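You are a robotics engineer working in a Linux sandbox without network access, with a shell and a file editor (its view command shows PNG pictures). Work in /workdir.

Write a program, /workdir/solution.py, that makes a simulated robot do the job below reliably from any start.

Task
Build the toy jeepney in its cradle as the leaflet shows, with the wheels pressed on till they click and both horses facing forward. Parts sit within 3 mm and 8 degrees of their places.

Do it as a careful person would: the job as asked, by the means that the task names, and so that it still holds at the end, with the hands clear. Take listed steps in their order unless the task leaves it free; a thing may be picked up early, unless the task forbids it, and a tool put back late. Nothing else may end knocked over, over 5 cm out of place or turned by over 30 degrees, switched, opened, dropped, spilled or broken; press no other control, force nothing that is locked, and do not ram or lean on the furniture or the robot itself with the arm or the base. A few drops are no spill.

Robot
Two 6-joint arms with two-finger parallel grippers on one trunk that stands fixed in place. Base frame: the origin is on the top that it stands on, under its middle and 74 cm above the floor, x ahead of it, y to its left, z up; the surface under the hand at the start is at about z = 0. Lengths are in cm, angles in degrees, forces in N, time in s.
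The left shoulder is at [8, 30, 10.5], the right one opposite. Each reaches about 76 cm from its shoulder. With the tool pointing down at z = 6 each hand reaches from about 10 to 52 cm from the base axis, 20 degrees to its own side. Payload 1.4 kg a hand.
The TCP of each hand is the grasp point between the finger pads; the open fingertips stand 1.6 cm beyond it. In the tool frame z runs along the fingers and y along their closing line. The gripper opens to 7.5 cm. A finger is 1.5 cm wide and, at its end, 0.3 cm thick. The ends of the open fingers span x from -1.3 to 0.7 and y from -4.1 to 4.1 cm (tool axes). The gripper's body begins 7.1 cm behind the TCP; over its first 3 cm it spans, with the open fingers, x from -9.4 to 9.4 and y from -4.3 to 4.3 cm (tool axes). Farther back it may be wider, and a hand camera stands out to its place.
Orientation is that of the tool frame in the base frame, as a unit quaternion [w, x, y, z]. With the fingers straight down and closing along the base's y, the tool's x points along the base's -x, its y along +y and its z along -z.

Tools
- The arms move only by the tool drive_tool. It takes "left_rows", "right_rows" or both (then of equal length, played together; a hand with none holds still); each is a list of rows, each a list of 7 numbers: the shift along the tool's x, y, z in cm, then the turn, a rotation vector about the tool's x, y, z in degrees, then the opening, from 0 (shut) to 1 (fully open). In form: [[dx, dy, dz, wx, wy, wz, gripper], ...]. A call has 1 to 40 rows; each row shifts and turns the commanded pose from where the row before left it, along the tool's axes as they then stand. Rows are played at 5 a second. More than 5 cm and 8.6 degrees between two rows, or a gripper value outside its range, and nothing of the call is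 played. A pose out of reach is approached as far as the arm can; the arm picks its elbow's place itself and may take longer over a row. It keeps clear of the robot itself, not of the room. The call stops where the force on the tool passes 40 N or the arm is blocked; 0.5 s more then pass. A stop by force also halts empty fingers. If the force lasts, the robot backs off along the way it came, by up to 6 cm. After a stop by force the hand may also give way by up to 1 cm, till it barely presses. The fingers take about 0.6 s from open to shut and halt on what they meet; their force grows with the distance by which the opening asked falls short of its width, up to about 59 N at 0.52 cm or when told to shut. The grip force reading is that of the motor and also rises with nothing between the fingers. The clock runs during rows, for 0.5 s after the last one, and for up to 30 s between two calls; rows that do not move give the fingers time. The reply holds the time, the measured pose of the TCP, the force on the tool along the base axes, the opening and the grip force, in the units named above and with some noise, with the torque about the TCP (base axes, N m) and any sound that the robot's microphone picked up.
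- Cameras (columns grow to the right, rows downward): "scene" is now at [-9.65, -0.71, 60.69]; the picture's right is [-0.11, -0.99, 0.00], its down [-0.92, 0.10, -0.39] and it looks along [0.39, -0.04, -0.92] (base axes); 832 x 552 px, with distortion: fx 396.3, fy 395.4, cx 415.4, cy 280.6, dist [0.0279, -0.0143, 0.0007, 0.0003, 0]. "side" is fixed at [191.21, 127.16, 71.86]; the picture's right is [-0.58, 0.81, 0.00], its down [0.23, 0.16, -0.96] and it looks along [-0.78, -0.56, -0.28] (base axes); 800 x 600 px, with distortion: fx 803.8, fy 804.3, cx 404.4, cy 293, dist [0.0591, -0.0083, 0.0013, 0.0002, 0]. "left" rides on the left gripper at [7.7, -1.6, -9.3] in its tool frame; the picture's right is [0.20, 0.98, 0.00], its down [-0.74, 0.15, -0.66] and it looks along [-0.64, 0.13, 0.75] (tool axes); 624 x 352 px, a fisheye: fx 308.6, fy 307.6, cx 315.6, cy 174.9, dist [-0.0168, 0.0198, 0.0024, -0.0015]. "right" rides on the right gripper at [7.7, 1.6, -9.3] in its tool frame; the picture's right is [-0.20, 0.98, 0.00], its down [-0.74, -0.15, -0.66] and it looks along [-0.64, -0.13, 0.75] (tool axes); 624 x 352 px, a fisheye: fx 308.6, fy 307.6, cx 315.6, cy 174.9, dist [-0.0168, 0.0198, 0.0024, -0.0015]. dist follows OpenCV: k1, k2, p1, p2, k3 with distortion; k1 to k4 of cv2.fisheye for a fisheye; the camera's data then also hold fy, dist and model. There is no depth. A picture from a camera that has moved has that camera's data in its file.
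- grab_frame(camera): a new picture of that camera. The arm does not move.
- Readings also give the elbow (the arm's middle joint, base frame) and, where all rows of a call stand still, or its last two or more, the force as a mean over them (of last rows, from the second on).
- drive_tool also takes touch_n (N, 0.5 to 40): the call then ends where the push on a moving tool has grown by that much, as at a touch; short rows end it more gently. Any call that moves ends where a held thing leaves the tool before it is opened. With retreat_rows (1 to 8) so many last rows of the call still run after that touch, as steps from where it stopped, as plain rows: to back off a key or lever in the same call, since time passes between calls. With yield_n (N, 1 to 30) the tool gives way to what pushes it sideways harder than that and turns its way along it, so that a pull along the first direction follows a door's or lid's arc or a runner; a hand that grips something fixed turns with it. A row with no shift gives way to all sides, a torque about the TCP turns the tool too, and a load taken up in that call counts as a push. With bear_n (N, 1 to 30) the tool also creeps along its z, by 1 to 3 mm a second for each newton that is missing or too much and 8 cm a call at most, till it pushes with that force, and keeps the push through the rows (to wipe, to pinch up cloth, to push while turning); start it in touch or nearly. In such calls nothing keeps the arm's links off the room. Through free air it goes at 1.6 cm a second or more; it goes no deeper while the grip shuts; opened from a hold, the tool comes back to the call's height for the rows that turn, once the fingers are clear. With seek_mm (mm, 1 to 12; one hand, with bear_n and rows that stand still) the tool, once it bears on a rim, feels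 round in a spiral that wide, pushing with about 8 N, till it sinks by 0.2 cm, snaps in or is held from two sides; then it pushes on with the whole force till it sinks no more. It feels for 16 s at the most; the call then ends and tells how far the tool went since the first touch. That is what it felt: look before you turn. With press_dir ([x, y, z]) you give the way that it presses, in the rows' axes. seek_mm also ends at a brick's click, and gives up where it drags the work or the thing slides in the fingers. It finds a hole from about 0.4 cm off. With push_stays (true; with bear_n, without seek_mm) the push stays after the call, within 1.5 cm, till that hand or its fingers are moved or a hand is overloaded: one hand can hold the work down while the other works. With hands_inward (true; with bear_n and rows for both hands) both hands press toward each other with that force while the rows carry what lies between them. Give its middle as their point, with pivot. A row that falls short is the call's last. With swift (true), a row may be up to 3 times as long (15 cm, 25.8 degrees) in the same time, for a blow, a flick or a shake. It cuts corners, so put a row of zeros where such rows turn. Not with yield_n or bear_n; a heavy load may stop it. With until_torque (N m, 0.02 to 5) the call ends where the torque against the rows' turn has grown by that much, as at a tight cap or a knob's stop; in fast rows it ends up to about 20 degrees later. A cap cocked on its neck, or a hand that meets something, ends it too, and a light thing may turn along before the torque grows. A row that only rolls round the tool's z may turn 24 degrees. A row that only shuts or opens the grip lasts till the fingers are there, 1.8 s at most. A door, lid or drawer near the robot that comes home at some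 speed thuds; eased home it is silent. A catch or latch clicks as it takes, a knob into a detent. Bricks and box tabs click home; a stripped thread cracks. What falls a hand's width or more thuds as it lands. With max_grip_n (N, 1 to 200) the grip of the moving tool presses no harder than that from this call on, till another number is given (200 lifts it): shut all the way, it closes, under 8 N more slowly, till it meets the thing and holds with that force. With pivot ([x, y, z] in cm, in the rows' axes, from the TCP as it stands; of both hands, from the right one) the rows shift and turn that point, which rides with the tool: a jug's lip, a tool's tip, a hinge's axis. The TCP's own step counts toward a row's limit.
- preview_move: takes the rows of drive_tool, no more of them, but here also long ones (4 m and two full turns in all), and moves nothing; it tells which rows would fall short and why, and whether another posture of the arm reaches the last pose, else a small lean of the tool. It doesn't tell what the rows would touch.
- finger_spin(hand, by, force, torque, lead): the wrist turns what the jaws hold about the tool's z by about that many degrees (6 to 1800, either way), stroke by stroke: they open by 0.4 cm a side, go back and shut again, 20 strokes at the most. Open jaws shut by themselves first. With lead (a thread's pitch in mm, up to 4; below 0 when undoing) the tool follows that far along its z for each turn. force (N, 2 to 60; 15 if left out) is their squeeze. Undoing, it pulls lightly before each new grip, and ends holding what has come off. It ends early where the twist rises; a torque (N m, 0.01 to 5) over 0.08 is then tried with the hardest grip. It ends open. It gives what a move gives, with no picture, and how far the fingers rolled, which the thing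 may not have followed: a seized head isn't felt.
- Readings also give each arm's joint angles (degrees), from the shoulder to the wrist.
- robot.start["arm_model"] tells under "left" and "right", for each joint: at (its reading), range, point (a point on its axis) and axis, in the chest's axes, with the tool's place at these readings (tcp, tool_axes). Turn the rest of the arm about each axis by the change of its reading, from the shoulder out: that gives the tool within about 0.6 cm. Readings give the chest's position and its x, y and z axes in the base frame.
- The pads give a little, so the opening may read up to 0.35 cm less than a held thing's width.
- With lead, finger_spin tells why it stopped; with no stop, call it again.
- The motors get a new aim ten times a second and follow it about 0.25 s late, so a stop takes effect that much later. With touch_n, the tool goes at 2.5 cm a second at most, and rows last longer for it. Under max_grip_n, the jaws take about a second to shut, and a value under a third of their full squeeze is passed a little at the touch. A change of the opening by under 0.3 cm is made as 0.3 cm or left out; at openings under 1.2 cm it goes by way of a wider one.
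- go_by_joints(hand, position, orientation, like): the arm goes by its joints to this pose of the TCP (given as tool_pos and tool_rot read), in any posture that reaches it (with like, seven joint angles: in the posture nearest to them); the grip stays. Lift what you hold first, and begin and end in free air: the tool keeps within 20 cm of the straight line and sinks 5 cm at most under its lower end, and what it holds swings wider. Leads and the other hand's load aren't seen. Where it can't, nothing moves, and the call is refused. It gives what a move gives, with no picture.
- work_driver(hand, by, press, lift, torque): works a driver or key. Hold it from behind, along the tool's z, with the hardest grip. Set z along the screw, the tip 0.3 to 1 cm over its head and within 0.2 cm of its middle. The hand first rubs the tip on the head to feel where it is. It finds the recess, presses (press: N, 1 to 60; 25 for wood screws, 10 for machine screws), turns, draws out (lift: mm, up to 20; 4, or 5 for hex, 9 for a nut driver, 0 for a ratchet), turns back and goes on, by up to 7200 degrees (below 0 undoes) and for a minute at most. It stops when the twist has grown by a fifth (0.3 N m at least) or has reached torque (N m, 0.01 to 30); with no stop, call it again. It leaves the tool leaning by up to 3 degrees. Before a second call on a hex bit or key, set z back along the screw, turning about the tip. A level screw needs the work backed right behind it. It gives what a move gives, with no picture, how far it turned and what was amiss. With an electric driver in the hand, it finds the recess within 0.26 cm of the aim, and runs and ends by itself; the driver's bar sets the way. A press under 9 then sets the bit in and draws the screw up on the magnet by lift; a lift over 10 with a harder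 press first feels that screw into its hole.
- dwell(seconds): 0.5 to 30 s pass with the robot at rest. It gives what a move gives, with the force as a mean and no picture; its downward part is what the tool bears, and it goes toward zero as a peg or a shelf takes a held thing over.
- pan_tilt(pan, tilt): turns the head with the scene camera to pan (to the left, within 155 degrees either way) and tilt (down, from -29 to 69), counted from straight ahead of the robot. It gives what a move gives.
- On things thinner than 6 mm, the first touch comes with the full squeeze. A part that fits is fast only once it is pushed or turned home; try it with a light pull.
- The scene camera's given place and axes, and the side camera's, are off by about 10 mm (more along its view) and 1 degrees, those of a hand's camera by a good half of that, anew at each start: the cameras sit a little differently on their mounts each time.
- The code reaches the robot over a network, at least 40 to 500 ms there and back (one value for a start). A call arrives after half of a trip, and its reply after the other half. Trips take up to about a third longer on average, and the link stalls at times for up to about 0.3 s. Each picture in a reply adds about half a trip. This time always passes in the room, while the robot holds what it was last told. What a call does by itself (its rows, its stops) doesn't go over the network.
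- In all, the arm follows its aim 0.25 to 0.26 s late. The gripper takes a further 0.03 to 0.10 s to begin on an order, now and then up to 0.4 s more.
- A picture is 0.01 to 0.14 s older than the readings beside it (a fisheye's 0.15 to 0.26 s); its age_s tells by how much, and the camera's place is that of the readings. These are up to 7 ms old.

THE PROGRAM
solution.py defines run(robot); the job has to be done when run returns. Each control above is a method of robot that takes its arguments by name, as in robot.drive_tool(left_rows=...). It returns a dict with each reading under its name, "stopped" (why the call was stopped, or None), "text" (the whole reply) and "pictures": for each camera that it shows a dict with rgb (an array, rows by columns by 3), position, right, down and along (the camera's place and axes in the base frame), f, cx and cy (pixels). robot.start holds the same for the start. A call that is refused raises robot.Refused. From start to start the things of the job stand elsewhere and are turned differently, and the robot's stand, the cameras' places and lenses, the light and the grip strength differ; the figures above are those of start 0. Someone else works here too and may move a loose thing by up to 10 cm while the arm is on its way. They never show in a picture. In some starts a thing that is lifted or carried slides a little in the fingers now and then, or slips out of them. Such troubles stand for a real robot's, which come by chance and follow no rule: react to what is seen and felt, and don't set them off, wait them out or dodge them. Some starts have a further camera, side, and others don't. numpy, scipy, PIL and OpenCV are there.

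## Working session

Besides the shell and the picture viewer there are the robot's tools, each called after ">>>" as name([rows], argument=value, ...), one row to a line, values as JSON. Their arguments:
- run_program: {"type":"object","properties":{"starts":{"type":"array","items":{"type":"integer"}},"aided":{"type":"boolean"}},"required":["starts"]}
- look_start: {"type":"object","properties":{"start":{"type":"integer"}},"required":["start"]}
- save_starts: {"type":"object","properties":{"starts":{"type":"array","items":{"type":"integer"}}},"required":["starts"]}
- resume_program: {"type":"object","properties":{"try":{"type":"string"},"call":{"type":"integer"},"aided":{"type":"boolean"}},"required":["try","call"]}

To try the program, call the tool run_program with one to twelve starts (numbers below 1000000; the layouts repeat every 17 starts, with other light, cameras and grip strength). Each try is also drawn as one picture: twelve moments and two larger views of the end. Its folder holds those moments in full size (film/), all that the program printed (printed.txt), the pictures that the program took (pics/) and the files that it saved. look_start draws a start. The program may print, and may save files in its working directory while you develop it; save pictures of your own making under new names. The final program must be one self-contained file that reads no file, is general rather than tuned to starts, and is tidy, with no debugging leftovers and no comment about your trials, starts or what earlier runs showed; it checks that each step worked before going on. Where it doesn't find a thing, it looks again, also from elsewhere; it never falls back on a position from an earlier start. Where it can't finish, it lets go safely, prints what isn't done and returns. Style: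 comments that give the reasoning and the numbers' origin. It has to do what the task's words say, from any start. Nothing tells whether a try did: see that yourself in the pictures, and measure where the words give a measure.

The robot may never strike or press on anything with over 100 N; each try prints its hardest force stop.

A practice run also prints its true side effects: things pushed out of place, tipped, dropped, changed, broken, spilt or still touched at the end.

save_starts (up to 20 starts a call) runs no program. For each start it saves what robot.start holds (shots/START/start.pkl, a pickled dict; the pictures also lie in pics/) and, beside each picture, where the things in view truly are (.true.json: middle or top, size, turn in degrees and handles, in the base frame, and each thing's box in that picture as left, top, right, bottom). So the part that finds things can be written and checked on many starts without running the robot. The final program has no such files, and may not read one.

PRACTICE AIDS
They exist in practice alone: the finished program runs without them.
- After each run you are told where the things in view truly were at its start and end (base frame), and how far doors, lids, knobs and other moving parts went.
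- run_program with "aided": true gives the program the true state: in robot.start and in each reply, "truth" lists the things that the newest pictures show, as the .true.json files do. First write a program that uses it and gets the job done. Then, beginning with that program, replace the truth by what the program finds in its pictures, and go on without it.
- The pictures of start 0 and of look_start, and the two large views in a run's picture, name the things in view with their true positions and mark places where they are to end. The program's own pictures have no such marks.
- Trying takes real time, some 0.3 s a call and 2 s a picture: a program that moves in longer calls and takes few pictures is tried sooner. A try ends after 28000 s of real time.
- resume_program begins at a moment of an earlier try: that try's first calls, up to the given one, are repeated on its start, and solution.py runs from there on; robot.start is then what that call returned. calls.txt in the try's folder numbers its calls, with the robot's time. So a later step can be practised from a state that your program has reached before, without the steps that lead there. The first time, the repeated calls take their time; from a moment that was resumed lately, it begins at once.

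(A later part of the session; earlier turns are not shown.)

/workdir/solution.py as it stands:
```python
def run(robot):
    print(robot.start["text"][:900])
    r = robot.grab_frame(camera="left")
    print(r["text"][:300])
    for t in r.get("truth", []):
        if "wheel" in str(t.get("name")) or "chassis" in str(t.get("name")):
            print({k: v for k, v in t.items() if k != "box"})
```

>>> resume_program(try="024_start236", call=60, aided=true)

```text
start 236: the program ran to its end; ended at 105 s after 1 calls; force stops 0; side effects: jeep wheel01 is still touched; jeep chassis is still touched; picture: runs/025_start236/film.png
truly, at the start (base frame, cm): side panel middle [51.2, 40.7, 3.9], turned -41.0 degrees; toy horse middle [61.8, 32.3, 2.6], turned 49.0 degrees; toy bench middle [68.4, 41.9, 1.1], turned -179.0 degrees; side panel middle [17.0, 4.5, 3.9], turned -42.0 degrees; toy horse middle [26.5, -5.0, 2.6], turned -132.0 degrees; toy bench middle [28.9, 49.7, 1.1], turned -66.0 degrees; windscreen middle [56.7, 26.5, 3.9], turned -41.0 degrees; toy bonnet middle [56.5, 60.9, 2.0], turned -76.0 degrees; toy roof middle [14.6, -13.3, 1.5], turned 145.0 degrees; route sign middle [21.6, 33.3, 1.3], turned 145.0 degrees; toy wheel middle [42.7, 37.5, 3.0], turned -41.0 degrees; toy wheel middle [49.1, 31.9, 3.0], turned -41.0 degrees; toy wheel middle [19.1, 13.4, 3.0], turned 138.0 degrees; toy wheel middle [25.4, 7.7, 3.0], turned 138.0 degrees; jeepney leaflet middle [55.3, 0.7, 13.3], turned -140.0 degrees; parts board middle [22.6, 4.8, 0.8], turned -132.0 degrees
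truly, at the end (base frame, cm): side panel middle [51.3, 40.6, 3.9], turned -41.0 degrees; toy horse middle [61.9, 32.2, 2.6], turned 49.0 degrees; toy bench middle [68.4, 41.9, 1.1], turned -179.0 degrees; side panel middle [17.0, 4.5, 3.9], turned -42.0 degrees; toy horse middle [26.5, -5.0, 2.6], turned -132.0 degrees; toy bench middle [28.9, 49.7, 1.1], turned -66.0 degrees; windscreen middle [56.8, 26.5, 3.9], turned -41.0 degrees; toy bonnet middle [56.5, 60.9, 2.0], turned -76.0 degrees; toy roof middle [14.6, -13.3, 1.5], turned 145.0 degrees; route sign middle [21.6, 33.3, 1.3], turned 145.0 degrees; toy wheel middle [33.5, 30.3, 3.4], turned -72.0 degrees; toy wheel middle [44.7, 18.9, 3.4], turned -75.0 degrees; toy wheel middle [19.1, 13.4, 3.0], turned 138.0 degrees; toy wheel middle [25.4, 7.7, 3.0], turned 138.0 degrees; jeepney chassis middle [36.1, 20.4, 3.9], turned -45.0 degrees; parts board middle [51.7, 35.0, 0.8], turned -131.0 degrees
clock: 104.4
left_tool_pos: [43.99, 18.38, 3.93]
left_tool_rot: [0.081, -0.348, 0.933, 0.046]
left_ft_force: [11.3, 19.2, 8.1]
left_torque: [-0.82, -0.28, -0.75]
left_width: 4.29
left_grip_force: 57.7
left_joint angles: [15.9, 30.7, 0.0, 83.9, 61.0, 99.8, 56.4]
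left_elbow: [20.91, 25.81, 33.19]
right_tool_pos: [27.97, -23.96, 27.49]
right_tool_rot: [0.282, -0.122, 0.951, 0.038]
right_ft_force: [0.1, -0.3, 0.1]
right_torque: [0.04, 0.02, 0.03]
right_width: 1.19
right_grip_force: 0.0
right_joint angles: [15.4, -20.2, 0.0, 88.2, 78.9, 90.2, 0.7]
right_elbow: [-0.9, -31.89, 35.3]
left joints allow a turn about the tool's z of: [190.0, -50.0]
chest position: [0.0, -0.01, 10.51]
chest axes: [[1.0, 0.0, 0.0001], [0.0, 1.0, 0.0], [-0.0001, 0.0, 1.0]]
heard: snap
taken
{'name': 'toy wheel', 'centre': [33.5, 30.3, 3.4], 'size': [4.4, 4.4, 1.4], 'yaw': -72.0, 'tilt': 87, 'foot_top_z': [0.9, 5.8]}
{'name': 'toy wheel', 'centre': [44.7, 18.9, 3.4], 'size': [4.4, 4.4, 1.4], 'yaw': -75.0, 'tilt': 87, 'foot_top_z': [0.9, 5.8]}
{'name': 'toy wheel', 'centre': [19.1, 13.4, 3.0], 'size': [4.4, 4.4, 1.4], 'yaw': 138.0, 'tilt': 90, 'foot_top_z': [0.6, 5.4]}
{'name': 'toy wheel', 'centre': [25.4, 7.7, 3.0], 'size': [4.4, 4.4, 1.4], 'yaw': 138.0, 'tilt': 90, 'foot_top_z': [0.6, 5.4]}
{'name': 'jeepney chassis', 'centre': [36.1, 20.4, 3.9], 'size': [27.0, 9.2, 3.6], 'yaw': -45.0, 'tilt': 3, 'foot_top_z': [1.9, 5.9]}
```

>>> resume_program(try="024_start236", call=61, aided=true)

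```text
start 236: the program ran to its end; ended at 107 s after 1 calls; force stops 0; side effects: jeep wheel01 is still touched; picture: runs/026_start236/film.png
truly, at the start (base frame, cm): side panel middle [51.2, 40.7, 3.9], turned -41.0 degrees; toy horse middle [61.8, 32.3, 2.6], turned 49.0 degrees; toy bench middle [68.4, 41.9, 1.1], turned -179.0 degrees; side panel middle [17.0, 4.5, 3.9], turned -42.0 degrees; toy horse middle [26.5, -5.0, 2.6], turned -132.0 degrees; toy bench middle [28.9, 49.7, 1.1], turned -66.0 degrees; windscreen middle [56.7, 26.5, 3.9], turned -41.0 degrees; toy bonnet middle [56.5, 60.9, 2.0], turned -76.0 degrees; toy roof middle [14.6, -13.3, 1.5], turned 145.0 degrees; route sign middle [21.6, 33.3, 1.3], turned 145.0 degrees; toy wheel middle [42.7, 37.5, 3.0], turned -41.0 degrees; toy wheel middle [49.1, 31.9, 3.0], turned -41.0 degrees; toy wheel middle [19.1, 13.4, 3.0], turned 138.0 degrees; toy wheel middle [25.4, 7.7, 3.0], turned 138.0 degrees; jeepney leaflet middle [55.3, 0.7, 13.3], turned -140.0 degrees; parts board middle [22.6, 4.8, 0.8], turned -132.0 degrees
truly, at the end (base frame, cm): side panel middle [51.3, 40.6, 3.9], turned -41.0 degrees; toy horse middle [61.9, 32.2, 2.6], turned 49.0 degrees; toy bench middle [68.4, 41.9, 1.1], turned -179.0 degrees; side panel middle [17.0, 4.5, 3.9], turned -42.0 degrees; toy horse middle [26.5, -5.0, 2.6], turned -132.0 degrees; toy bench middle [28.9, 49.7, 1.1], turned -66.0 degrees; windscreen middle [56.8, 26.5, 3.9], turned -41.0 degrees; toy bonnet middle [56.5, 60.9, 2.0], turned -76.0 degrees; toy roof middle [14.6, -13.3, 1.5], turned 145.0 degrees; route sign middle [21.6, 33.3, 1.3], turned 145.0 degrees; toy wheel middle [33.5, 30.4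, 3.2], turned -59.0 degrees; toy wheel middle [44.8, 19.0, 3.2], turned -79.0 degrees; toy wheel middle [19.1, 13.4, 3.0], turned 138.0 degrees; toy wheel middle [25.4, 7.7, 3.0], turned 138.0 degrees; jeepney chassis middle [36.1, 20.4, 3.9], turned -46.0 degrees; parts board middle [51.7, 35.0, 0.8], turned -131.0 degrees
clock: 106.4
left_tool_pos: [44.61, 18.83, 3.95]
left_tool_rot: [0.097, -0.349, 0.931, 0.054]
left_ft_force: [-1.8, 4.0, -1.4]
left_torque: [-0.04, 0.09, 0.02]
left_width: 4.29
left_grip_force: 57.7
left_joint angles: [15.8, 30.9, 0.0, 83.6, 60.2, 101.6, 56.3]
left_elbow: [21.01, 25.81, 33.19]
right_tool_pos: [27.97, -23.97, 27.49]
right_tool_rot: [0.282, -0.122, 0.951, 0.038]
right_ft_force: [0.1, -0.3, 0.1]
right_torque: [0.04, 0.02, 0.03]
right_width: 1.19
right_grip_force: 0.0
right_joint angles: [15.4, -20.2, 0.0, 88.2, 78.9, 90.2, 0.7]
right_elbow: [-0.9, -31.89, 35.3]
left joints allow a turn about the tool's z of: [180.0, -60.0]
chest position: [0.0, -0.01, 10.51]
chest axes: [[1.0, 0.0, 0.0], [0.0, 1.0, 0.0], [0.0, 0.0, 1.0]]
heard: pop
taken
{'name': 'toy wheel', 'centre': [33.5, 30.4, 3.2], 'size': [4.4, 4.4, 1.4], 'yaw': -59.0, 'tilt': 89, 'foot_top_z': [0.8, 5.6]}
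{'name': 'toy wheel', 'centre': [44.8, 19.0, 3.2], 'size': [4.4, 4.4, 1.4], 'yaw': -79.0, 'tilt': 86, 'foot_top_z': [0.8, 5.7]}
{'name': 'toy wheel', 'centre': [19.1, 13.4, 3.0], 'size': [4.4, 4.4, 1.4], 'yaw': 138.0, 'tilt': 90, 'foot_top_z': [0.6, 5.4]}
{'name': 'toy wheel', 'centre': [25.4, 7.7, 3.0], 'size': [4.4, 4.4, 1.4], 'yaw': 138.0, 'tilt': 90, 'foot_top_z': [0.6, 5.4]}
{'name': 'jeepney chassis', 'centre': [36.1, 20.4, 3.9], 'size': [27.0, 9.2, 3.6], 'yaw': -46.0, 'tilt': 1, 'foot_top_z': [1.9, 5.8]}
```

>>> resume_program(try="024_start236", call=62, aided=true)

```text
start 236: the program ran to its end; ended at 110 s after 1 calls; force stops 0; side effects: none; picture: runs/027_start236/film.png
truly, at the start (base frame, cm): side panel middle [51.2, 40.7, 3.9], turned -41.0 degrees; toy horse middle [61.8, 32.3, 2.6], turned 49.0 degrees; toy bench middle [68.4, 41.9, 1.1], turned -179.0 degrees; side panel middle [17.0, 4.5, 3.9], turned -42.0 degrees; toy horse middle [26.5, -5.0, 2.6], turned -132.0 degrees; toy bench middle [28.9, 49.7, 1.1], turned -66.0 degrees; windscreen middle [56.7, 26.5, 3.9], turned -41.0 degrees; toy bonnet middle [56.5, 60.9, 2.0], turned -76.0 degrees; toy roof middle [14.6, -13.3, 1.5], turned 145.0 degrees; route sign middle [21.6, 33.3, 1.3], turned 145.0 degrees; toy wheel middle [42.7, 37.5, 3.0], turned -41.0 degrees; toy wheel middle [49.1, 31.9, 3.0], turned -41.0 degrees; toy wheel middle [19.1, 13.4, 3.0], turned 138.0 degrees; toy wheel middle [25.4, 7.7, 3.0], turned 138.0 degrees; jeepney leaflet middle [55.3, 0.7, 13.3], turned -140.0 degrees; parts board middle [22.6, 4.8, 0.8], turned -132.0 degrees
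truly, at the end (base frame, cm): side panel middle [51.3, 40.6, 3.9], turned -41.0 degrees; toy horse middle [61.9, 32.2, 2.6], turned 49.0 degrees; toy bench middle [68.4, 41.9, 1.1], turned -179.0 degrees; side panel middle [17.0, 4.5, 3.9], turned -42.0 degrees; toy horse middle [26.5, -5.0, 2.6], turned -132.0 degrees; toy bench middle [28.9, 49.7, 1.1], turned -66.0 degrees; windscreen middle [56.8, 26.5, 3.9], turned -41.0 degrees; toy bonnet middle [56.5, 60.9, 2.0], turned -76.0 degrees; toy roof middle [14.6, -13.3, 1.5], turned 145.0 degrees; route sign middle [21.6, 33.3, 1.3], turned 145.0 degrees; toy wheel middle [33.3, 30.2, 4.2], turned -105.0 degrees; toy wheel middle [45.0, 19.3, 4.1], turned 49.0 degrees; toy wheel middle [19.1, 13.4, 3.0], turned 138.0 degrees; toy wheel middle [25.4, 7.7, 3.0], turned 138.0 degrees; jeepney chassis middle [36.0, 20.3, 4.1], turned -45.0 degrees; jeepney leaflet middle [55.3, 0.7, 13.3], turned -140.0 degrees
clock: 109.1
left_tool_pos: [43.81, 17.99, 8.17]
left_tool_rot: [0.094, -0.348, 0.931, 0.054]
left_ft_force: [-1.8, 3.1, -2.9]
left_torque: [0.03, -0.07, 0.02]
left_width: 5.08
left_grip_force: 0.1
left_joint angles: [17.2, 28.9, 0.0, 76.9, 69.4, 101.5, 57.6]
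left_elbow: [20.11, 25.61, 33.59]
right_tool_pos: [27.97, -23.97, 27.49]
right_tool_rot: [0.282, -0.122, 0.951, 0.038]
right_ft_force: [0.1, -0.3, 0.1]
right_torque: [0.04, 0.02, 0.03]
right_width: 1.19
right_grip_force: 0.0
right_joint angles: [15.4, -20.2, 0.0, 88.2, 78.9, 90.2, 0.7]
right_elbow: [-0.9, -31.89, 35.3]
left joints allow a turn about the tool's z of: [180.0, -60.0]
chest position: [0.0, -0.01, 10.51]
chest axes: [[1.0, 0.0, 0.0], [0.0, 1.0, 0.0], [0.0, 0.0, 1.0]]
taken
{'name': 'toy wheel', 'centre': [33.3, 30.2, 4.2], 'size': [4.4, 4.4, 1.4], 'yaw': -105.0, 'tilt': 80, 'foot_top_z': [1.7, 6.7]}
{'name': 'toy wheel', 'centre': [45.0, 19.3, 4.1], 'size': [4.4, 4.4, 1.4], 'yaw': 49.0, 'tilt': 101, 'foot_top_z': [1.7, 6.4]}
{'name': 'toy wheel', 'centre': [19.1, 13.4, 3.0], 'size': [4.4, 4.4, 1.4], 'yaw': 138.0, 'tilt': 90, 'foot_top_z': [0.6, 5.4]}
{'name': 'toy wheel', 'centre': [25.4, 7.7, 3.0], 'size': [4.4, 4.4, 1.4], 'yaw': 138.0, 'tilt': 90, 'foot_top_z': [0.6, 5.4]}
{'name': 'jeepney chassis', 'centre': [36.0, 20.3, 4.1], 'size': [27.0, 9.2, 3.6], 'yaw': -45.0, 'tilt': 10, 'foot_top_z': [1.6, 6.7]}
```

>>> resume_program(try="024_start236", call=55, aided=true)

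```text
start 236: the program ran to its end; ended at 96 s after 1 calls; force stops 0; side effects: jeep wheel01 is still touched; picture: runs/028_start236/film.png
truly, at the start (base frame, cm): side panel middle [51.2, 40.7, 3.9], turned -41.0 degrees; toy horse middle [61.8, 32.3, 2.6], turned 49.0 degrees; toy bench middle [68.4, 41.9, 1.1], turned -179.0 degrees; side panel middle [17.0, 4.5, 3.9], turned -42.0 degrees; toy horse middle [26.5, -5.0, 2.6], turned -132.0 degrees; toy bench middle [28.9, 49.7, 1.1], turned -66.0 degrees; windscreen middle [56.7, 26.5, 3.9], turned -41.0 degrees; toy bonnet middle [56.5, 60.9, 2.0], turned -76.0 degrees; toy roof middle [14.6, -13.3, 1.5], turned 145.0 degrees; route sign middle [21.6, 33.3, 1.3], turned 145.0 degrees; toy wheel middle [42.7, 37.5, 3.0], turned -41.0 degrees; toy wheel middle [49.1, 31.9, 3.0], turned -41.0 degrees; toy wheel middle [19.1, 13.4, 3.0], turned 138.0 degrees; toy wheel middle [25.4, 7.7, 3.0], turned 138.0 degrees; jeepney leaflet middle [55.3, 0.7, 13.3], turned -140.0 degrees; parts board middle [22.6, 4.8, 0.8], turned -132.0 degrees
truly, at the end (base frame, cm): side panel middle [51.3, 40.6, 3.9], turned -41.0 degrees; toy horse middle [61.9, 32.2, 2.6], turned 49.0 degrees; toy bench middle [68.4, 41.9, 1.1], turned -179.0 degrees; side panel middle [17.0, 4.5, 3.9], turned -42.0 degrees; toy horse middle [26.5, -5.0, 2.6], turned -132.0 degrees; toy bench middle [28.9, 49.7, 1.1], turned -66.0 degrees; windscreen middle [56.8, 26.5, 3.9], turned -41.0 degrees; toy bonnet middle [56.5, 60.9, 2.0], turned -76.0 degrees; toy roof middle [14.6, -13.3, 1.5], turned 145.0 degrees; route sign middle [21.6, 33.3, 1.3], turned 145.0 degrees; toy wheel middle [33.3, 30.3,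 3.0], turned -44.0 degrees; toy wheel middle [45.7, 20.2, 3.0], turned -59.0 degrees; toy wheel middle [19.1, 13.4, 3.0], turned 138.0 degrees; toy wheel middle [25.4, 7.7, 3.0], turned 138.0 degrees; jeepney chassis middle [36.1, 20.5, 3.8], turned -44.0 degrees; parts board middle [51.7, 35.0, 0.8], turned -131.0 degrees
clock: 95.2
left_tool_pos: [45.63, 20.19, 3.77]
left_tool_rot: [0.08, -0.364, 0.927, 0.044]
left_ft_force: [5.6, -1.0, -0.2]
left_torque: [0.03, 0.05, 0.0]
left_width: 4.29
left_grip_force: 57.8
left_joint angles: [12.7, 33.1, 0.0, 80.6, 61.5, 99.3, 55.2]
left_elbow: [22.01, 26.41, 32.59]
right_tool_pos: [27.97, -23.96, 27.49]
right_tool_rot: [0.282, -0.122, 0.951, 0.038]
right_ft_force: [0.2, -0.3, 0.2]
right_torque: [0.04, 0.02, 0.03]
right_width: 1.19
right_grip_force: 0.0
right_joint angles: [15.4, -20.2, 0.0, 88.2, 78.9, 90.2, 0.7]
right_elbow: [-0.9, -31.89, 35.3]
left joints allow a turn about the tool's z of: [180.0, -60.0]
chest position: [0.0, -0.01, 10.51]
chest axes: [[1.0, 0.0, 0.0], [0.0, 1.0, 0.0], [0.0, 0.0, 1.0]]
taken
{'name': 'toy wheel', 'centre': [33.3, 30.3, 3.0], 'size': [4.4, 4.4, 1.4], 'yaw': -44.0, 'tilt': 90, 'foot_top_z': [0.6, 5.4]}
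{'name': 'toy wheel', 'centre': [45.7, 20.2, 3.0], 'size': [4.4, 4.4, 1.4], 'yaw': -59.0, 'tilt': 89, 'foot_top_z': [0.6, 5.4]}
{'name': 'toy wheel', 'centre': [19.1, 13.4, 3.0], 'size': [4.4, 4.4, 1.4], 'yaw': 138.0, 'tilt': 90, 'foot_top_z': [0.6, 5.4]}
{'name': 'toy wheel', 'centre': [25.4, 7.7, 3.0], 'size': [4.4, 4.4, 1.4], 'yaw': 138.0, 'tilt': 90, 'foot_top_z': [0.6, 5.4]}
{'name': 'jeepney chassis', 'centre': [36.1, 20.5, 3.8], 'size': [27.0, 9.2, 3.6], 'yaw': -44.0, 'tilt': 0, 'foot_top_z': [2.0, 5.6]}
```

```bash
cd /workdir; cp sol_024.py solution.py; cat replay.py | head -60; cat sol_main.py | head -80; ls runs/023_start217; ls runs | wc -l; df -h . | tail -1
```

```text
# SRC=src_NNN python replay.py RUN n1 n2 .. : replays a recorded run from the nearest checkpoint, dumps (builder, shot, things) at the looks of these calls
import os,sys; os.environ['OMP_NUM_THREADS']=os.environ['OPENBLAS_NUM_THREADS']='1'
import devrun,load
from devrun import *
name=sys.argv[1]; want=sorted(map(int,sys.argv[2:])); d=glob.glob(f'/workdir/runs/*{name}')[-1]
def records():
    f=open(d+'/rec.pkl','rb')
    while True:
        try: yield pickle.load(f)
        except EOFError: return
class Done(BaseException): pass
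class Replay:
    class Refused(Exception): pass
    def __init__(s): s.it=records(); s.start=next(s.it)[2]; s.n=0; s.truth=s.start.get('truth',[])
    def skip(s,n):
        while s.n<n: r=next(s.it)[2]; s.n+=1; s.truth=r.get('truth',s.truth)
    def __getattr__(s,k):
        if k.startswith('__'): raise AttributeError(k)
        def call(**a):
            if s.n>=want[-1]: raise Done
            kk,aa,r=next(s.it); s.n+=1; s.truth=r.get('truth',s.truth)
            if kk!=k or any(np.shape(a[x])!=np.shape(aa.get(x)) for x in a): print('DIVERGED at',s.n,kk,k); raise Done
            return r
        return call
R=Replay(); os.makedirs('/tmp/rp',exist_ok=True)
def hook(what,*a):
    if what=='look' and R.n in want:
        B=a[0]
        for arm in B.arms.values(): arm.robot=None
        pickle.dump((B,a[1],a[2],R.truth),open(f'/tmp/rp/{name}_{R.n}.pkl','wb')); print('dumped',R.n)
        for arm in B.arms.values(): arm.robot=R
TR['hook']=hook; Space.route=devrun._route
cks=[(int(l.split()[3]),int(l.split()[1])) for l in open(d+'/log.txt') if l.startswith('CHECKPOINT')]
cks=[c for c in cks if c[0]<want[0]]
try:
    if not cks: load.run(R)
    n,k0=max(cks); B,_=pickle.load(open(f'{d}/ck_{k0}.pkl','rb')); R.skip(n)
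    for arm in B.arms.values(): arm.robot=R
    parts=list(B.seats)
    for k in range(k0,14):
        if k==8:
            for small in parts[-3:]: B.fetch_early(small)
        if k==12 and 'jolt' in open('/workdir/'+os.environ.get('SRC','src')+'/n_builder.py').read(): B.make_good([B.roof,B.sign])
        B.mount(parts[k])
    B.make_good(parts[6:])
except (Done,Defeat): pass
import sys,os; sys.path.insert(0,'/workdir')
os.environ['OMP_NUM_THREADS']=os.environ['OPENBLAS_NUM_THREADS']='1'
import devrun,load
from devrun import *
cv2.setNumThreads(1)
def run(robot):
    devrun.STOP_IF_LOST=True; main(robot,None,72)
calls.txt
ck_0.pkl
ck_1.pkl
ck_10.pkl
ck_11.pkl
ck_12.pkl
ck_13.pkl
ck_14.pkl
ck_2.pkl
ck_3.pkl
ck_4.pkl
ck_5.pkl
ck_6.pkl
ck_7.pkl
ck_8.pkl
ck_9.pkl
film
film.png
log.txt
o0022.pkl
o0025.pkl
o0029.pkl
o0031.pkl
o0033.pkl
o0040.pkl
o0042.pkl
o0045.pkl
o0049.pkl
o0051.pkl
o0053.pkl
o0064.pkl
o0066.pkl
o0069.pkl
o0073.pkl
o0075.pkl
o0077.pkl
o0089.pkl
o0091.pkl
o0093.pkl
o0097.pkl
o0099.pkl
o0101.pkl
o0112.pkl
o0114.pkl
o0116.pkl
o0118.pkl
o0125.pkl
o0127.pkl
o0135.pkl
o0137.pkl
o0139.pkl
o0141.pkl
o0146.pkl
o0148.pkl
o0151.pkl
o0153.pkl
o0156.pkl
o0161.pkl
o0163.pkl
o0165.pkl
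o0178.pkl
o0180.pkl
o0182.pkl
o0185.pkl
o0191.pkl
o0193.pkl
o0195.pkl
o0212.pkl
o0214.pkl
o0217.pkl
o0221.pkl
o0223.pkl
o0225.pkl
o0232.pkl
o0234.pkl
o0237.pkl
o0241.pkl
o0243.pkl
o0252.pkl
o0254.pkl
o0256.pkl
o0258.pkl
o0262.pkl
o0264.pkl
o0266.pkl
o0272.pkl
o0274.pkl
o0277.pkl
o0281.pkl
o0283.pkl
o0285.pkl
o0301.pkl
o0303.pkl
o0305.pkl
o0310.pkl
o0312.pkl
o0314.pkl
o0320.pkl
o0322.pkl
o0324.pkl
o0326.pkl
o0328.pkl
o0330.pkl
o0332.pkl
o0334.pkl
o0337.pkl
o0341.pkl
o0343.pkl
o0345.pkl
o0353.pkl
o0355.pkl
o0357.pkl
o0359.pkl
o0362.pkl
o0367.pkl
o0369.pkl
o0376.pkl
o0378.pkl
o0380.pkl
o0383.pkl
o0387.pkl
o0389.pkl
o0391.pkl
o0399.pkl
o0407.pkl
o0413.pkl
o0420.pkl
o0428.pkl
o0435.pkl
o0437.pkl
o0439.pkl
o0441.pkl
o0443.pkl
o0447.pkl
o0449.pkl
o0451.pkl
o0457.pkl
o0464.pkl
o0466.pkl
o0468.pkl
o0471.pkl
o0474.pkl
o0477.pkl
o0480.pkl
o0486.pkl
o0488.pkl
o0490.pkl
o0492.pkl
o0494.pkl
o0496.pkl
o0498.pkl
o0501.pkl
o0505.pkl
o0507.pkl
o0509.pkl
o0516.pkl
o0518.pkl
o0520.pkl
o0522.pkl
o0525.pkl
o0531.pkl
o0533.pkl
o0535.pkl
o0545.pkl
o0547.pkl
o0549.pkl
o0551.pkl
o0553.pkl
o0555.pkl
o0557.pkl
o0559.pkl
o0561.pkl
o0563.pkl
pics
printed.txt
rec.pkl
solution.py
188
/dev/vda        252G   28G   54G  35% /
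```

```bash
cd /workdir; ls runs/*/rec.pkl | wc -l; du -sh runs/023_start217/rec.pkl; cat devrun.py | head -120; timeout 200 bash -c 'for f in runs/0{1[5-9],2[0-3]}*/rec.pkl; do grep -a -o "heard: [a-z, ]*" $f | sort | uniq -c | tr "\n" ";" | sed "s|^|$f |"; echo; done' > /tmp/heard.txt; cut -d' ' -f2- /tmp/heard.txt | tr ';' '\n' | awk '{n=$1; $1=""; s[$0]+=n} END{for(k in s) print s[k],k}'; grep -c . /tmp/heard.txt; grep pop /tmp/heard.txt
```

```text
71
108M	runs/023_start217/rec.pkl
"""Development harness: logging, overlays, checkpoints."""
import load,pickle,time,os,traceback
from load import *
class Rec:
    def __init__(s,robot): s.r=robot; s.start=robot.start; s.Refused=robot.Refused; s.n=0; s.t0=time.time(); s.limit=1e18; s.truth={}; s.clock=0; s.f=open('rec.pkl','wb'); s.note(robot.start); pickle.dump(('start',None,robot.start),s.f)
    def note(s,r):
        s.clock=r.get('clock',s.clock)
        if 'truth' in r: s.truth=r['truth']
    def __getattr__(s,k):
        if k.startswith('__'): raise AttributeError(k)
        def call(**a):
            if time.time()>s.limit or os.path.exists('/workdir/STOP'): raise TimeUp
            r=getattr(s.r,k)(**a); s.n+=1; s.note(r); pickle.dump((k,a,r),s.f); s.f.flush(); return r
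        return call
LOG=None; R=None
def log(*a): print(*a,file=LOG,flush=True)
def f(v,n=2): return ' '.join(f'{x:.{n}f}' for x in np.ravel(v))
def fT(T): d=untwist(T); return f(d[:3])+' | '+f(d[3:]/DEG,1)
TRK=[]; AT={}; STOP_IF_LOST=False
def vs_truth(B,things):
    """believed minus true middle, in the chassis frame"""
    ch=[t for t in R.truth if 'chassis' in t['name']]
    if ch: R.ch=ch[0]
    if not things or 'ch' not in R.__dict__: return ''
    C=flat(*R.ch['centre'][:2],R.ch['yaw']*DEG); th=things[0]; c=[t for t in R.truth if NAMES.get(t['name'])==th.kind]
    if not c or not th.known: return ''
    p=apply(inv(B.chassis.pose)@th.pose,th.shape.centre)-(B.chassis.shape.centre[0],0,0); t=min(c,key=lambda t:np.linalg.norm(apply(inv(C),t['centre'])-p))
    return '|| true '+f(apply(inv(C),t['centre']),1)+f" yaw {t['yaw']-R.ch['yaw']:.0f} err "+f(p-apply(inv(C),t['centre']))+('' if R.ch['centre'][2]==3.8 else f" CHASSIS z {R.ch['centre'][2]}")
def hook(what,*a):
    t=f'{R.n:4d} {R.clock:6.1f} {(time.time()-R.t0)/60:5.1f}m'
    if what=='play':
        arm,rows,o=a; r=arm.reply; n=arm.name; extra=[l for l in r['text'].split('\n') if not l.startswith(('left','right','clock','chest','head','truth'))]
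        log(t,n[0],f'rows {len(rows)}',{k:v for k,v in o.items() if k!='press_dir'} or '','lag',fT(inv(arm.reading)@arm.command),'F',f(r[n+'_ft_force'],0),'w',arm.width,r['stopped'] or '',' '.join(extra)[:300])
    elif what=='track':
        W,shot,th,m,found=a
        if m.length: TRK.append(f"{getattr(th,'kind','hand')}{'' if found else '!'} {m.score:.2f}/{m.surprise:.1f}/{m.length:.0f}")
    elif what=='look':
        B,shot,things,found=a; log(t,'  look',', '.join(TRK),vs_truth(B,things)); TRK.clear()
        pickle.dump((shot.view.image.clip(0,255).astype(np.uint8),shot.hand.lens,[(sh.solids,T) for sh,T in B.world.scene(shot.hand)]),open(f'o{R.n:04d}.pkl','wb'))
    elif what=='fit':
        W,shot,th,m,place=a; log(t,'  fit',th.kind,f(m.lying[:2,3],0),f'{yaw_of(m.lying)/DEG:.0f} {m.score:.2f}/{m.evidence:.1f}')
    elif what=='horse':
        W,shots,place,(sc,T)=a; log(t,'  horse',len(shots),f(place,1),f'{sc:.2f}','' if T is None else f(apply(T,SHAPES['horse'].centre),1)+' up '+f(T[2,:3])+f' y {np.arctan2(T[1,1],T[0,1])/DEG:.0f}')
        if len(shots)>1:
            out=[]
            for s in shots: s.hand.stand_at(s.q,s.width); out.append((s.view.image.clip(0,255).astype(np.uint8),s.hand.lens,[(sh.solids,X) for sh,X in W.scene(s.hand)]))
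            pickle.dump((out,place),open(f'h{R.n:04d}.pkl','wb'))
    elif what=='move':
        B,m=a; TRK.clear(); log(t,'MOVE',m.part.kind,m.hand.name,f'cost {m.cost:.1f}','grip',fT(m.grip),'skew',f(rotvec(m.skew[:3,:3])/DEG,0),'to',getattr(m.seat and m.seat.holder,'kind','table'))
    elif what=='gripped':
        B,arm,m=a; log(t,'  gripped',arm.width,'of',m.width,'off',fT(inv(m.part.pose@m.grip@m.skew)@arm.hand.pose))
    elif what in('seated','hover','peck'):
        B,arm,seat=a; log(t,'  '+what,fT(inv(seat_pose(seat))@arm.load.pose),*(['aim',f(B.aside@seat_pose(seat)[:3,:3])] if what=='peck' else []),'in hand',fT(arm.load.local))
    elif what=='step':
        B,k=a; save(B,k)
        if k in AT: AT[k](B)
    elif what=='left':
        B,part,seat=a; log(t,'  LEFT',part.kind,fT(inv(seat_pose(seat))@part.pose))
    elif what=='SETBACK' and 'was not found' in a[0] and STOP_IF_LOST: log(t,'   SETBACK',a[0]); raise TimeUp
    else: log(t,'  ',what,*[x if isinstance(x,(str,int)) else f(x) for x in a if isinstance(x,(str,int,float,np.ndarray))])
def begin(robot):
    global LOG,R
    LOG=open('log.txt','w'); R=Rec(robot); TR['hook']=hook; return R
def save(B,name):
    for a in B.arms.values(): a.robot=None; a.reply={k:v for k,v in a.reply.items() if k not in('pictures','truth')}
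    pickle.dump((B,R.n),open(f'ck_{name}.pkl','wb')); log('CHECKPOINT',name,'call',R.n)
    for a in B.arms.values(): a.robot=R
def restore(path):
    B,R.n=pickle.load(open(path,'rb'))
    for a in B.arms.values(): a.robot=R
    return B
class TimeUp(BaseException): pass
def main(robot,order=None,minutes=1e9):
    R=begin(robot); R.limit=time.time()+60*minutes
    try:
        if order is None: load.run(R)
        else: B=Builder(R); B.survey(); steps=B.steps()
        for k in order or ():
            if callable(k): k(B); continue
            part,seat=steps[k]; save(B,k)
            try: B.mount(part)
            except Exception as e:
                log(traceback.format_exc()); print(k,part.kind,repr(e))
                if not isinstance(e,(Setback,Defeat)) or any(a.load for a in B.arms.values()): break
    except TimeUp: print('time up')
    except Exception: log(traceback.format_exc()); print(traceback.format_exc())
    log('END real',time.time()-R.t0,'cpu',time.process_time())
_route=Space.route
def _dbg(S,a,b,*x):
    r=_route(S,a,b,*x)
    if r is None:
        log('NOWAY',S.hand.name,a/DEG,b/DEG,'clear',S.clearance(np.array([a,b])),'room',S.hand.links.room(np.array([a,b]))/DEG,'\n exits',S.clearance(np.array(S.exits(a))),S.clearance(np.array(S.exits(b))),S.hand.pose_at(a)[:3,3],S.hand.pose_at(b)[:3,3])
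        c,rad=arm_balls(S.hand,np.array([a,b]),S.width,S.load)
        for sh,T in S.bodies:
            g=[gaps(x,rad,[(sh,T)]) for x in c]
            if min(map(min,g))<1: log('   near',[k for k,v in SHAPES.items() if v is sh],[f'{x.min():.2f} ball {x.argmin()}/{len(x)}' for x in g])
    return r
Space.route=_dbg
def verdict(tag):
    """true poses in the chassis frame"""
    R.grab_frame(camera='scene'); ch=[t for t in R.truth if 'chassis' in t['name']]
    if not ch: return log('VERDICT',tag,'no chassis')
    C=flat(*ch[0]['centre'][:2],ch[0]['yaw']*DEG)
    log('VERDICT',tag,'; '.join(f"{NAMES.get(t['name'],t['name'])} {f(apply(inv(C),t['centre']),1)} y{(t['yaw']-ch[0]['yaw']+180)%360-180:.0f}" for t in R.truth if NAMES.get(t['name']) in FACES))
def drop_horse(B,how):
    horse=B.stock[1][3] if how%2 else B.stock[-1][3]; B.built.discard(horse)
    move=Planner(B.world,horse).to_stop(); arm=B.use(move.hand); B.pick(move)
    if how%3:
        q,room=arm.hand.posture(shift((3+2*(how%3))*UP)@seat_pose(move.seat)@inv(horse.local)); arm.travel(q)
    else: arm.glide(shift(1.5*UP+2.5*B.chassis.pose[:3,1]*(1 if how%2 else -1))@arm.hand.pose)
    horse.fall(); arm.open_to(3); log('DROPPED'); verdict('dropped')
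    B.mount(horse); B.make_good(list(B.seats)[6:]); B.clear_hands(); verdict('again')
0 
240  heard: snap
5  heard: thud
60
```

```bash
cd /workdir; cat src/e_belief.py | sed -n 60,194p; sed -n 1,75p src/d_arm.py; cat ov.py; cat runs/024_start226/pics/471_left.json
```

```text
    def chain(self):
        """The things that carry it, from the table or hand on, and then itself."""
        return [*self.holder.chain, self] if isinstance(self.holder, Thing) else [self]

    @property
    def placed(self):
        """It has a pose, even if only the one where it was last seen."""
        return self.chain[0].local is not None

    @property
    def known(self):
        return self.placed and not any(link.lost for link in self.chain)

    @property
    def pose(self):
        return self.local if self.holder is None else self.holder.pose @ self.local

    @property
    def tumbled(self):
        return bool(self.pose[2, 2] < 0.8)

    def locate(self):
        T, rows = (np.eye(4), np.zeros((6, Belief.SIZE))) if self.holder is None else self.holder.locate()
        rows = adjoint(inv(self.local)) @ rows
        rows[:, self.slot] += np.eye(6)
        return T @ self.local, rows

    def nudge(self, step):
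        if self.local is not None:
            self.local = self.local @ twist(step)

    def noise(self, sigma):
        """The covariance, in its own axes, for these deviations along its holder's axes.
        A thing in a hand turns about the pads."""
        turn = adjoint(inv(self.local) @ shift(PAD if isinstance(self.holder, Hand) else self.local[:3, 3]))
        return turn @ np.diag(sigma ** 2) @ turn.T

    def put(self, holder, local, sigma):
        """Forgets what was known and starts afresh."""
        self.holder, self.local, self.home, self.lost = holder, local, local, False
        self.belief.rewrite(self.slot, np.zeros((6, Belief.SIZE)), self.noise(sigma))

    def hand_to(self, holder, sigma):
        """Changes the holder; the thing stays where it is, within `sigma`."""
        self.local, rows = self.locate() if holder is None else self.belief.between(holder, self)
        self.holder = holder
        self.belief.rewrite(self.slot, rows, self.noise(sigma))

    def gripped_by(self, hand, grip, sigma):
        """The pads centre the thing and turn it into line with them; the rest of its pose stays."""
        kept, (T, rows) = np.array([1, 0, 1, 0, 1, 0]), self.belief.between(hand, self)
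        off = untwist(shift(-PAD) @ T @ grip @ shift(PAD))
        self.holder, self.local, self.handled = hand, shift(PAD) @ twist(kept * off) @ shift(-PAD) @ inv(grip), True
        rows = adjoint(inv(self.local) @ shift(PAD)) @ np.diag(kept) @ adjoint(shift(-PAD) @ T) @ rows
        self.belief.rewrite(self.slot, rows, self.noise(sigma))

    def turn(self, T):
        """It is where it was thought to be, but turned in a way that its outline doesn't show."""
        self.local = self.local @ T
        self.belief.rewrite(self.slot, adjoint(inv(T)) @ np.eye(Belief.SIZE)[self.slot], 0)

    def fall(self):
        """It has left the fingers and lies somewhere below them."""
        T = self.pose
        self.holder, self.local, self.lost = None, shift(-apply(T, self.shape.a)[:, 2].min() * UP) @ T, True

    def loosen(self, sigma):
        self.belief.cov[self.slot, self.slot] += self.noise(sigma)


class Hand:
    """Where the fingers truly are, given the joint readings. The errors are those of the joints'
    zeros, their sag under gravity, the arm's foot, and a rest that changes with the posture."""
    DRIFT = spread(0.08, 0.2)
    MASSES = np.array([1.3, 1.0, 0.7, 0.8]) * 0.098     # upper arm, forearm, wrist, hand; N m per cm
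    kind = "hand"

    def __init__(self, belief, model):
        self.belief, self.links = belief, Linkage(model)
        self.slot = belief.enrol(self, 24)
        self.drift = slice(self.slot.stop - 6, self.slot.stop)
        self.errors, self.q, self.width = np.zeros(24), None, None
        zero, sag = np.full(6, 2.0 * DEG), np.array([0, 0.1, 0.15, 0.6, 0.6, 0.6]) * DEG
        belief.cov[self.slot, self.slot] = np.diag(np.r_[zero, sag, spread(0.2, 0.3), self.DRIFT] ** 2)

    def nudge(self, step):
        self.errors += step

    def stand_at(self, q, width):
        if self.q is not None and q is not self.q:
            kept = 0.98 * np.exp(-np.linalg.norm(q - self.q) / 0.5)
            self.errors[18:] *= kept
            self.belief.rewrite(self.drift, kept * np.eye(Belief.SIZE)[self.drift],
                                np.diag(self.DRIFT ** 2) * (1 - kept ** 2))
        self.q, self.width = q, width

    def loosen(self, sigma):
        """More doubt about where the hand is, for as long as it stays in about this posture."""
        self.belief.cov[self.drift, self.drift] += np.diag(sigma ** 2)

    def torques(self, q):
        T, joints, _ = self.links.forward(q + 1e-4 * np.eye(7, 6, -1))
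        heights = np.c_[(joints[:, :2, 2] + joints[:, 1:3, 2]) / 2, joints[:, 3, 2], (T @ [1, 0, -9, 1])[:, 2]]
        return (heights[0] - heights[1:]) @ self.MASSES * 1e4

    def bias(self, q):
        return self.errors[:6] + self.errors[6:12] * self.torques(q)

    def pose_at(self, q):
        return twist(self.errors[12:18]) @ self.links.forward(q + self.bias(q))[0][0] @ twist(self.errors[18:])

    def postures(self, T):
        """Joint readings and their room for many true tool poses; good to a few millimetres."""
        return self.links.inverse(inv(twist(self.errors[12:18])) @ T, self.bias(self.q))

    def posture(self, T):
        """The same for one pose, but exact."""
        q, T = self.q, inv(twist(self.errors[12:18])) @ T @ inv(twist(self.errors[18:]))
        for _ in range(3):
            (q,), (room,) = self.links.inverse(T, self.bias(q))
        return q, room

    @property
    def pose(self):
        return self.pose_at(self.q)

    @property
    def shape(self):
        return hand_shape(round(self.width, 2))

    def locate(self):
        T, by_joint = self.pose, self.links.jacobian(self.q + self.bias(self.q))
        rows = np.zeros((6, Belief.SIZE))
        rows[:, self.slot] = np.c_[by_joint, by_joint * self.torques(self.q), adjoint(inv(T)), np.eye(6)]
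        return T, rows


# ----------------------------------------------------------------------------------------------
# Kinematics. Joints here are (slew, shoulder, elbow, pitch, swing, roll), alike for both arms,
# with swing 0 for a straight wrist. The lengths are those of robot.start["arm_model"].
# ----------------------------------------------------------------------------------------------
SHOULDER, UPPER_ARM, WRIST = (2.0, 10.5), 26.4, 7.4
FOREARM, FOREARM_RISE = np.hypot(24.5, 6.0), np.arctan2(6.0, 24.5)
WRIST_IN_TOOL = np.array([-4.41, 0, -16.63])
LEVEL_TOOL = np.array([[0.0, 0, 1], [0, 1, 0], [-1, 0, 0]])


def turns(axis, angles):
    R = np.zeros((len(angles), 3, 3))
    i, j = (axis + 1) % 3, (axis + 2) % 3
    R[:, axis, axis] = 1
    R[:, i, i] = R[:, j, j] = np.cos(angles)
    R[:, j, i], R[:, i, j] = np.sin(angles), -np.sin(angles)
    return R


class Linkage:
    """Forward and inverse kinematics of one arm, for many postures at once."""

    def __init__(self, model):
        used = [0, 1, 3, 4, 5, 6]
        self.foot = np.r_[model["point"][0][:2], 0.0]
        spans = np.array(model["range"])[used] - np.array([0, 0, 0, 0, 90, 0])[:, None]
        spans[0] *= model["axis"][0][2]
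        self.low, self.high = np.sort(spans * DEG, axis=1).T

    def forward(self, q):
        """Tool poses; the places of shoulder, elbow, pitch joint and wrist; the swing axis."""
        q = np.atleast_2d(q)
        slew = turns(2, q[:, 0])
        forearm, pitch = q[:, 1] + q[:, 2] - np.pi / 2 - FOREARM_RISE, q[:, 1:4].sum(1) - np.pi / 2
        joints = [self.foot + slew @ np.array([SHOULDER[0], 0, SHOULDER[1]])]
        for length, dip in ((UPPER_ARM, q[:, 1] - np.pi / 2), (FOREARM, forearm), (WRIST, pitch)):
            link = slew @ turns(1, dip)
            joints.append(joints[-1] + length * link[:, :, 0])
        T = np.tile(np.eye(4), (len(q), 1, 1))
        T[:, :3, :3] = link @ turns(2, q[:, 4]) @ turns(0, q[:, 5]) @ LEVEL_TOOL
        T[:, :3, 3] = joints[-1] - T[:, :3, :3] @ WRIST_IN_TOOL
        return T, np.stack(joints, 1), link[:, :, 2]

    def inverse(self, T, bias=0):
        """Joint readings for tool poses, if the joints stand `bias` beyond them; and their room."""
        T = np.reshape(T, (-1, 4, 4))
        w = T[:, :3, 3] + T[:, :3, :3] @ WRIST_IN_TOOL - self.foot
        middle = (self.low[0] + self.high[0]) / 2
        slew = (np.arctan2(w[:, 1], w[:, 0]) - middle + np.pi) % (2 * np.pi) + middle - np.pi
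        R = turns(2, -slew) @ T[:, :3, :3] @ LEVEL_TOOL.T
        pitch, swing = np.arctan2(-R[:, 2, 0], R[:, 0, 0]), np.arcsin(np.clip(R[:, 1, 0], -1, 1))
        roll = np.arctan2(-R[:, 1, 2], R[:, 1, 1])
        out = np.hypot(w[:, 0], w[:, 1]) - WRIST * np.cos(pitch) - SHOULDER[0]
        up = w[:, 2] + WRIST * np.sin(pitch) - SHOULDER[1]
        cos_bend = (out ** 2 + up ** 2 - UPPER_ARM ** 2 - FOREARM ** 2) / (2 * UPPER_ARM * FOREARM)
        bend = np.arccos(np.clip(cos_bend, -1, 1))
        shoulder = np.arctan2(out, up) - np.arctan2(FOREARM * np.sin(bend), UPPER_ARM + FOREARM * np.cos(bend))
        elbow = bend + FOREARM_RISE
        q = np.c_[slew, shoulder, elbow, pitch + np.pi / 2 - shoulder - elbow, swing, roll]
        return q - bias, np.where(np.abs(cos_bend) < 1, self.room(q - bias), -1)

    def jacobian(self, q):
        """How the tool moves, in its own axes, with each joint."""
        nearby = self.forward(q + 1e-4 * np.eye(7, 6, -1))[0]
        steps = inv(nearby[0]) @ nearby[1:] * 1e4
        return np.c_[steps[:, :3, 3], steps[:, [2, 0, 1], [1, 2, 0]]].T

    def room(self, q):
        """Distance (rad) from the limits. A straight elbow counts as one, and so does a wrist within
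        7 cm of the slew axis, where small steps of the tool ask for great ones of that joint."""
        forearm, pitch = q[:, 1] + q[:, 2] - FOREARM_RISE, q[:, 1:4].sum(1)
        out = SHOULDER[0] + UPPER_ARM * np.sin(q[:, 1]) + FOREARM * np.sin(forearm) + WRIST * np.sin(pitch)
        return np.c_[q - self.low, self.high - q, (q[:, 2] - FOREARM_RISE) / 3, (out - 7) / 15].min(1)
# overlays of looks: ov.py run n1 n2 ... [x=scale] [c=x,y,w,h] [raw] [cols=3]
from load import *
a=sys.argv[2:]; o=dict(x.split('=') for x in a if '=' in x); run=glob.glob(f'/workdir/runs/*{sys.argv[1]}')[-1]; ims=[]; ns=[x for x in a if x.isdigit()]
sc=float(o.get('x',1)); crop=eval(o['c']) if 'c' in o else None
for n in ns:
    im,lens,scene=pickle.load(open(f'{run}/o{int(n):04d}.pkl','rb')); lens.image=im
    ims.append(draw(None,Shot(None,None,None,lens),sc,crop,float(o.get('g',.75)),[] if 'raw' in a else [(Shape(s),T) for s,T in scene]))
mont(ims,int(o.get('cols',3)),ns)
{"position": [25.56, -3.31, 12.53], "right": [-0.7883, 0.6133, -0.0496], "down": [0.349, 0.5122, 0.7848], "along": [0.5067, 0.6013, -0.6178], "f": 308.6, "cx": 315.6, "cy": 174.9, "fy": 307.6, "dist": [-0.0168, 0.0198, 0.0024, -0.0015], "model": "fisheye", "age_s": 0.207}
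```

>>> save_starts(starts=[226])

```text
shots/226: start.pkl, pics/000_scene.true.json, pics/000_right.true.json, pics/000_left.true.json, pics/000_side.true.json
```

```bash
cd /workdir; grep -n "class Match" -A62 src/c_vision.py; grep -c "CHASSIS z" runs/02[0-3]*/log.txt | grep -v ":0"
```

```text
297:class Match:
298-    """The pose of a scene's first thing, which is expected there within the covariance `cov`."""
299-    LEAST = 10          # edge points needed to say anything
300-    EDGE_ERROR = 0.6    # px; neighbouring points share their errors, so at most 40 count in full
301-
302-    def __init__(self, view, scene, cov):
303-        (shape, start), others = scene[0], scene[1:]
304-        self.pose, self.score, self.length = start, 0, 0
305-        edges = Edges(view, scene, 3)
306-        if len(edges.pixels) < self.LEAST:
307-            return
308-        doubt, rng, scale = edges.doubt(cov), np.random.default_rng(0), 1
309-        if edges.length < 15 + 4 * doubt:       # a scrap of a thing fits in too many places
310-            return
311-        while doubt * scale > 2.5:
312-            step, _, blur = rough_step(view, [(shape, self.pose)] + others, cov * scale ** 2, rng)
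313-            self.pose, scale = self.pose @ twist(step), min(scale / 3, 1.5 * blur / doubt)
314-
315-        # Rounded edges and errors of the shapes come to about 0.5 mm, which is a pixel at 14 cm.
316-        stiffness = np.linalg.inv(cov)
317-        coarse = np.clip(14 / np.median(np.linalg.norm(apply(start, edges.points), axis=1)), 1, 2)
318-        for reach in coarse * np.array((5, 3.5, 2.5) if doubt > 1.2 else (3.5, 2.5)):
319-            if self.pose is not start:
320-                edges = Edges(view, [(shape, self.pose)] + others, 3)
321-            if len(edges.pixels) < self.LEAST:
322-                return
323-            offset, quality = edges.find(view, reach)
324-            weight = quality * np.sqrt(edges.trust)
325-            weight *= min(1, 40 / (weight.sum() + 1e-9)) / (coarse * self.EDGE_ERROR) ** 2
326-            so_far, step = untwist(inv(start) @ self.pose), np.zeros(6)
327-            for _ in range(5):
328-                robust = weight / (1 + (3 * (offset - edges.across @ step) / reach) ** 2) ** 2
329-                self.info = (edges.across.T * robust) @ edges.across
330-                step = np.linalg.solve(self.info + stiffness, edges.across.T @ (robust * offset) - stiffness @ so_far)
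331-            self.pose = self.pose @ twist(step)
332-        fits = quality * np.exp(-((offset - edges.across @ step) / coarse) ** 2 / 2)
333-        self.step = untwist(inv(start) @ self.pose)
334-        self.surprise = np.sqrt(self.step @ stiffness @ self.step)      # in standard deviations
335-        self.score = np.average(fits, weights=edges.trust)
336-        self.length = edges.length
337-
338-    @property
339-    def evidence(self):
340-        """Edges that are laid anywhere on a busy picture score up to about 0.25."""
341-        return (self.score - 0.25) * np.sqrt(self.length)
342-
343-    @property
344-    def amount(self):
345-        """How much of the picture it explains. A wrong pose may score well by hiding most of its edges."""
346-        return (self.score - 0.25) * self.length
runs/023_start217/log.txt:5
```

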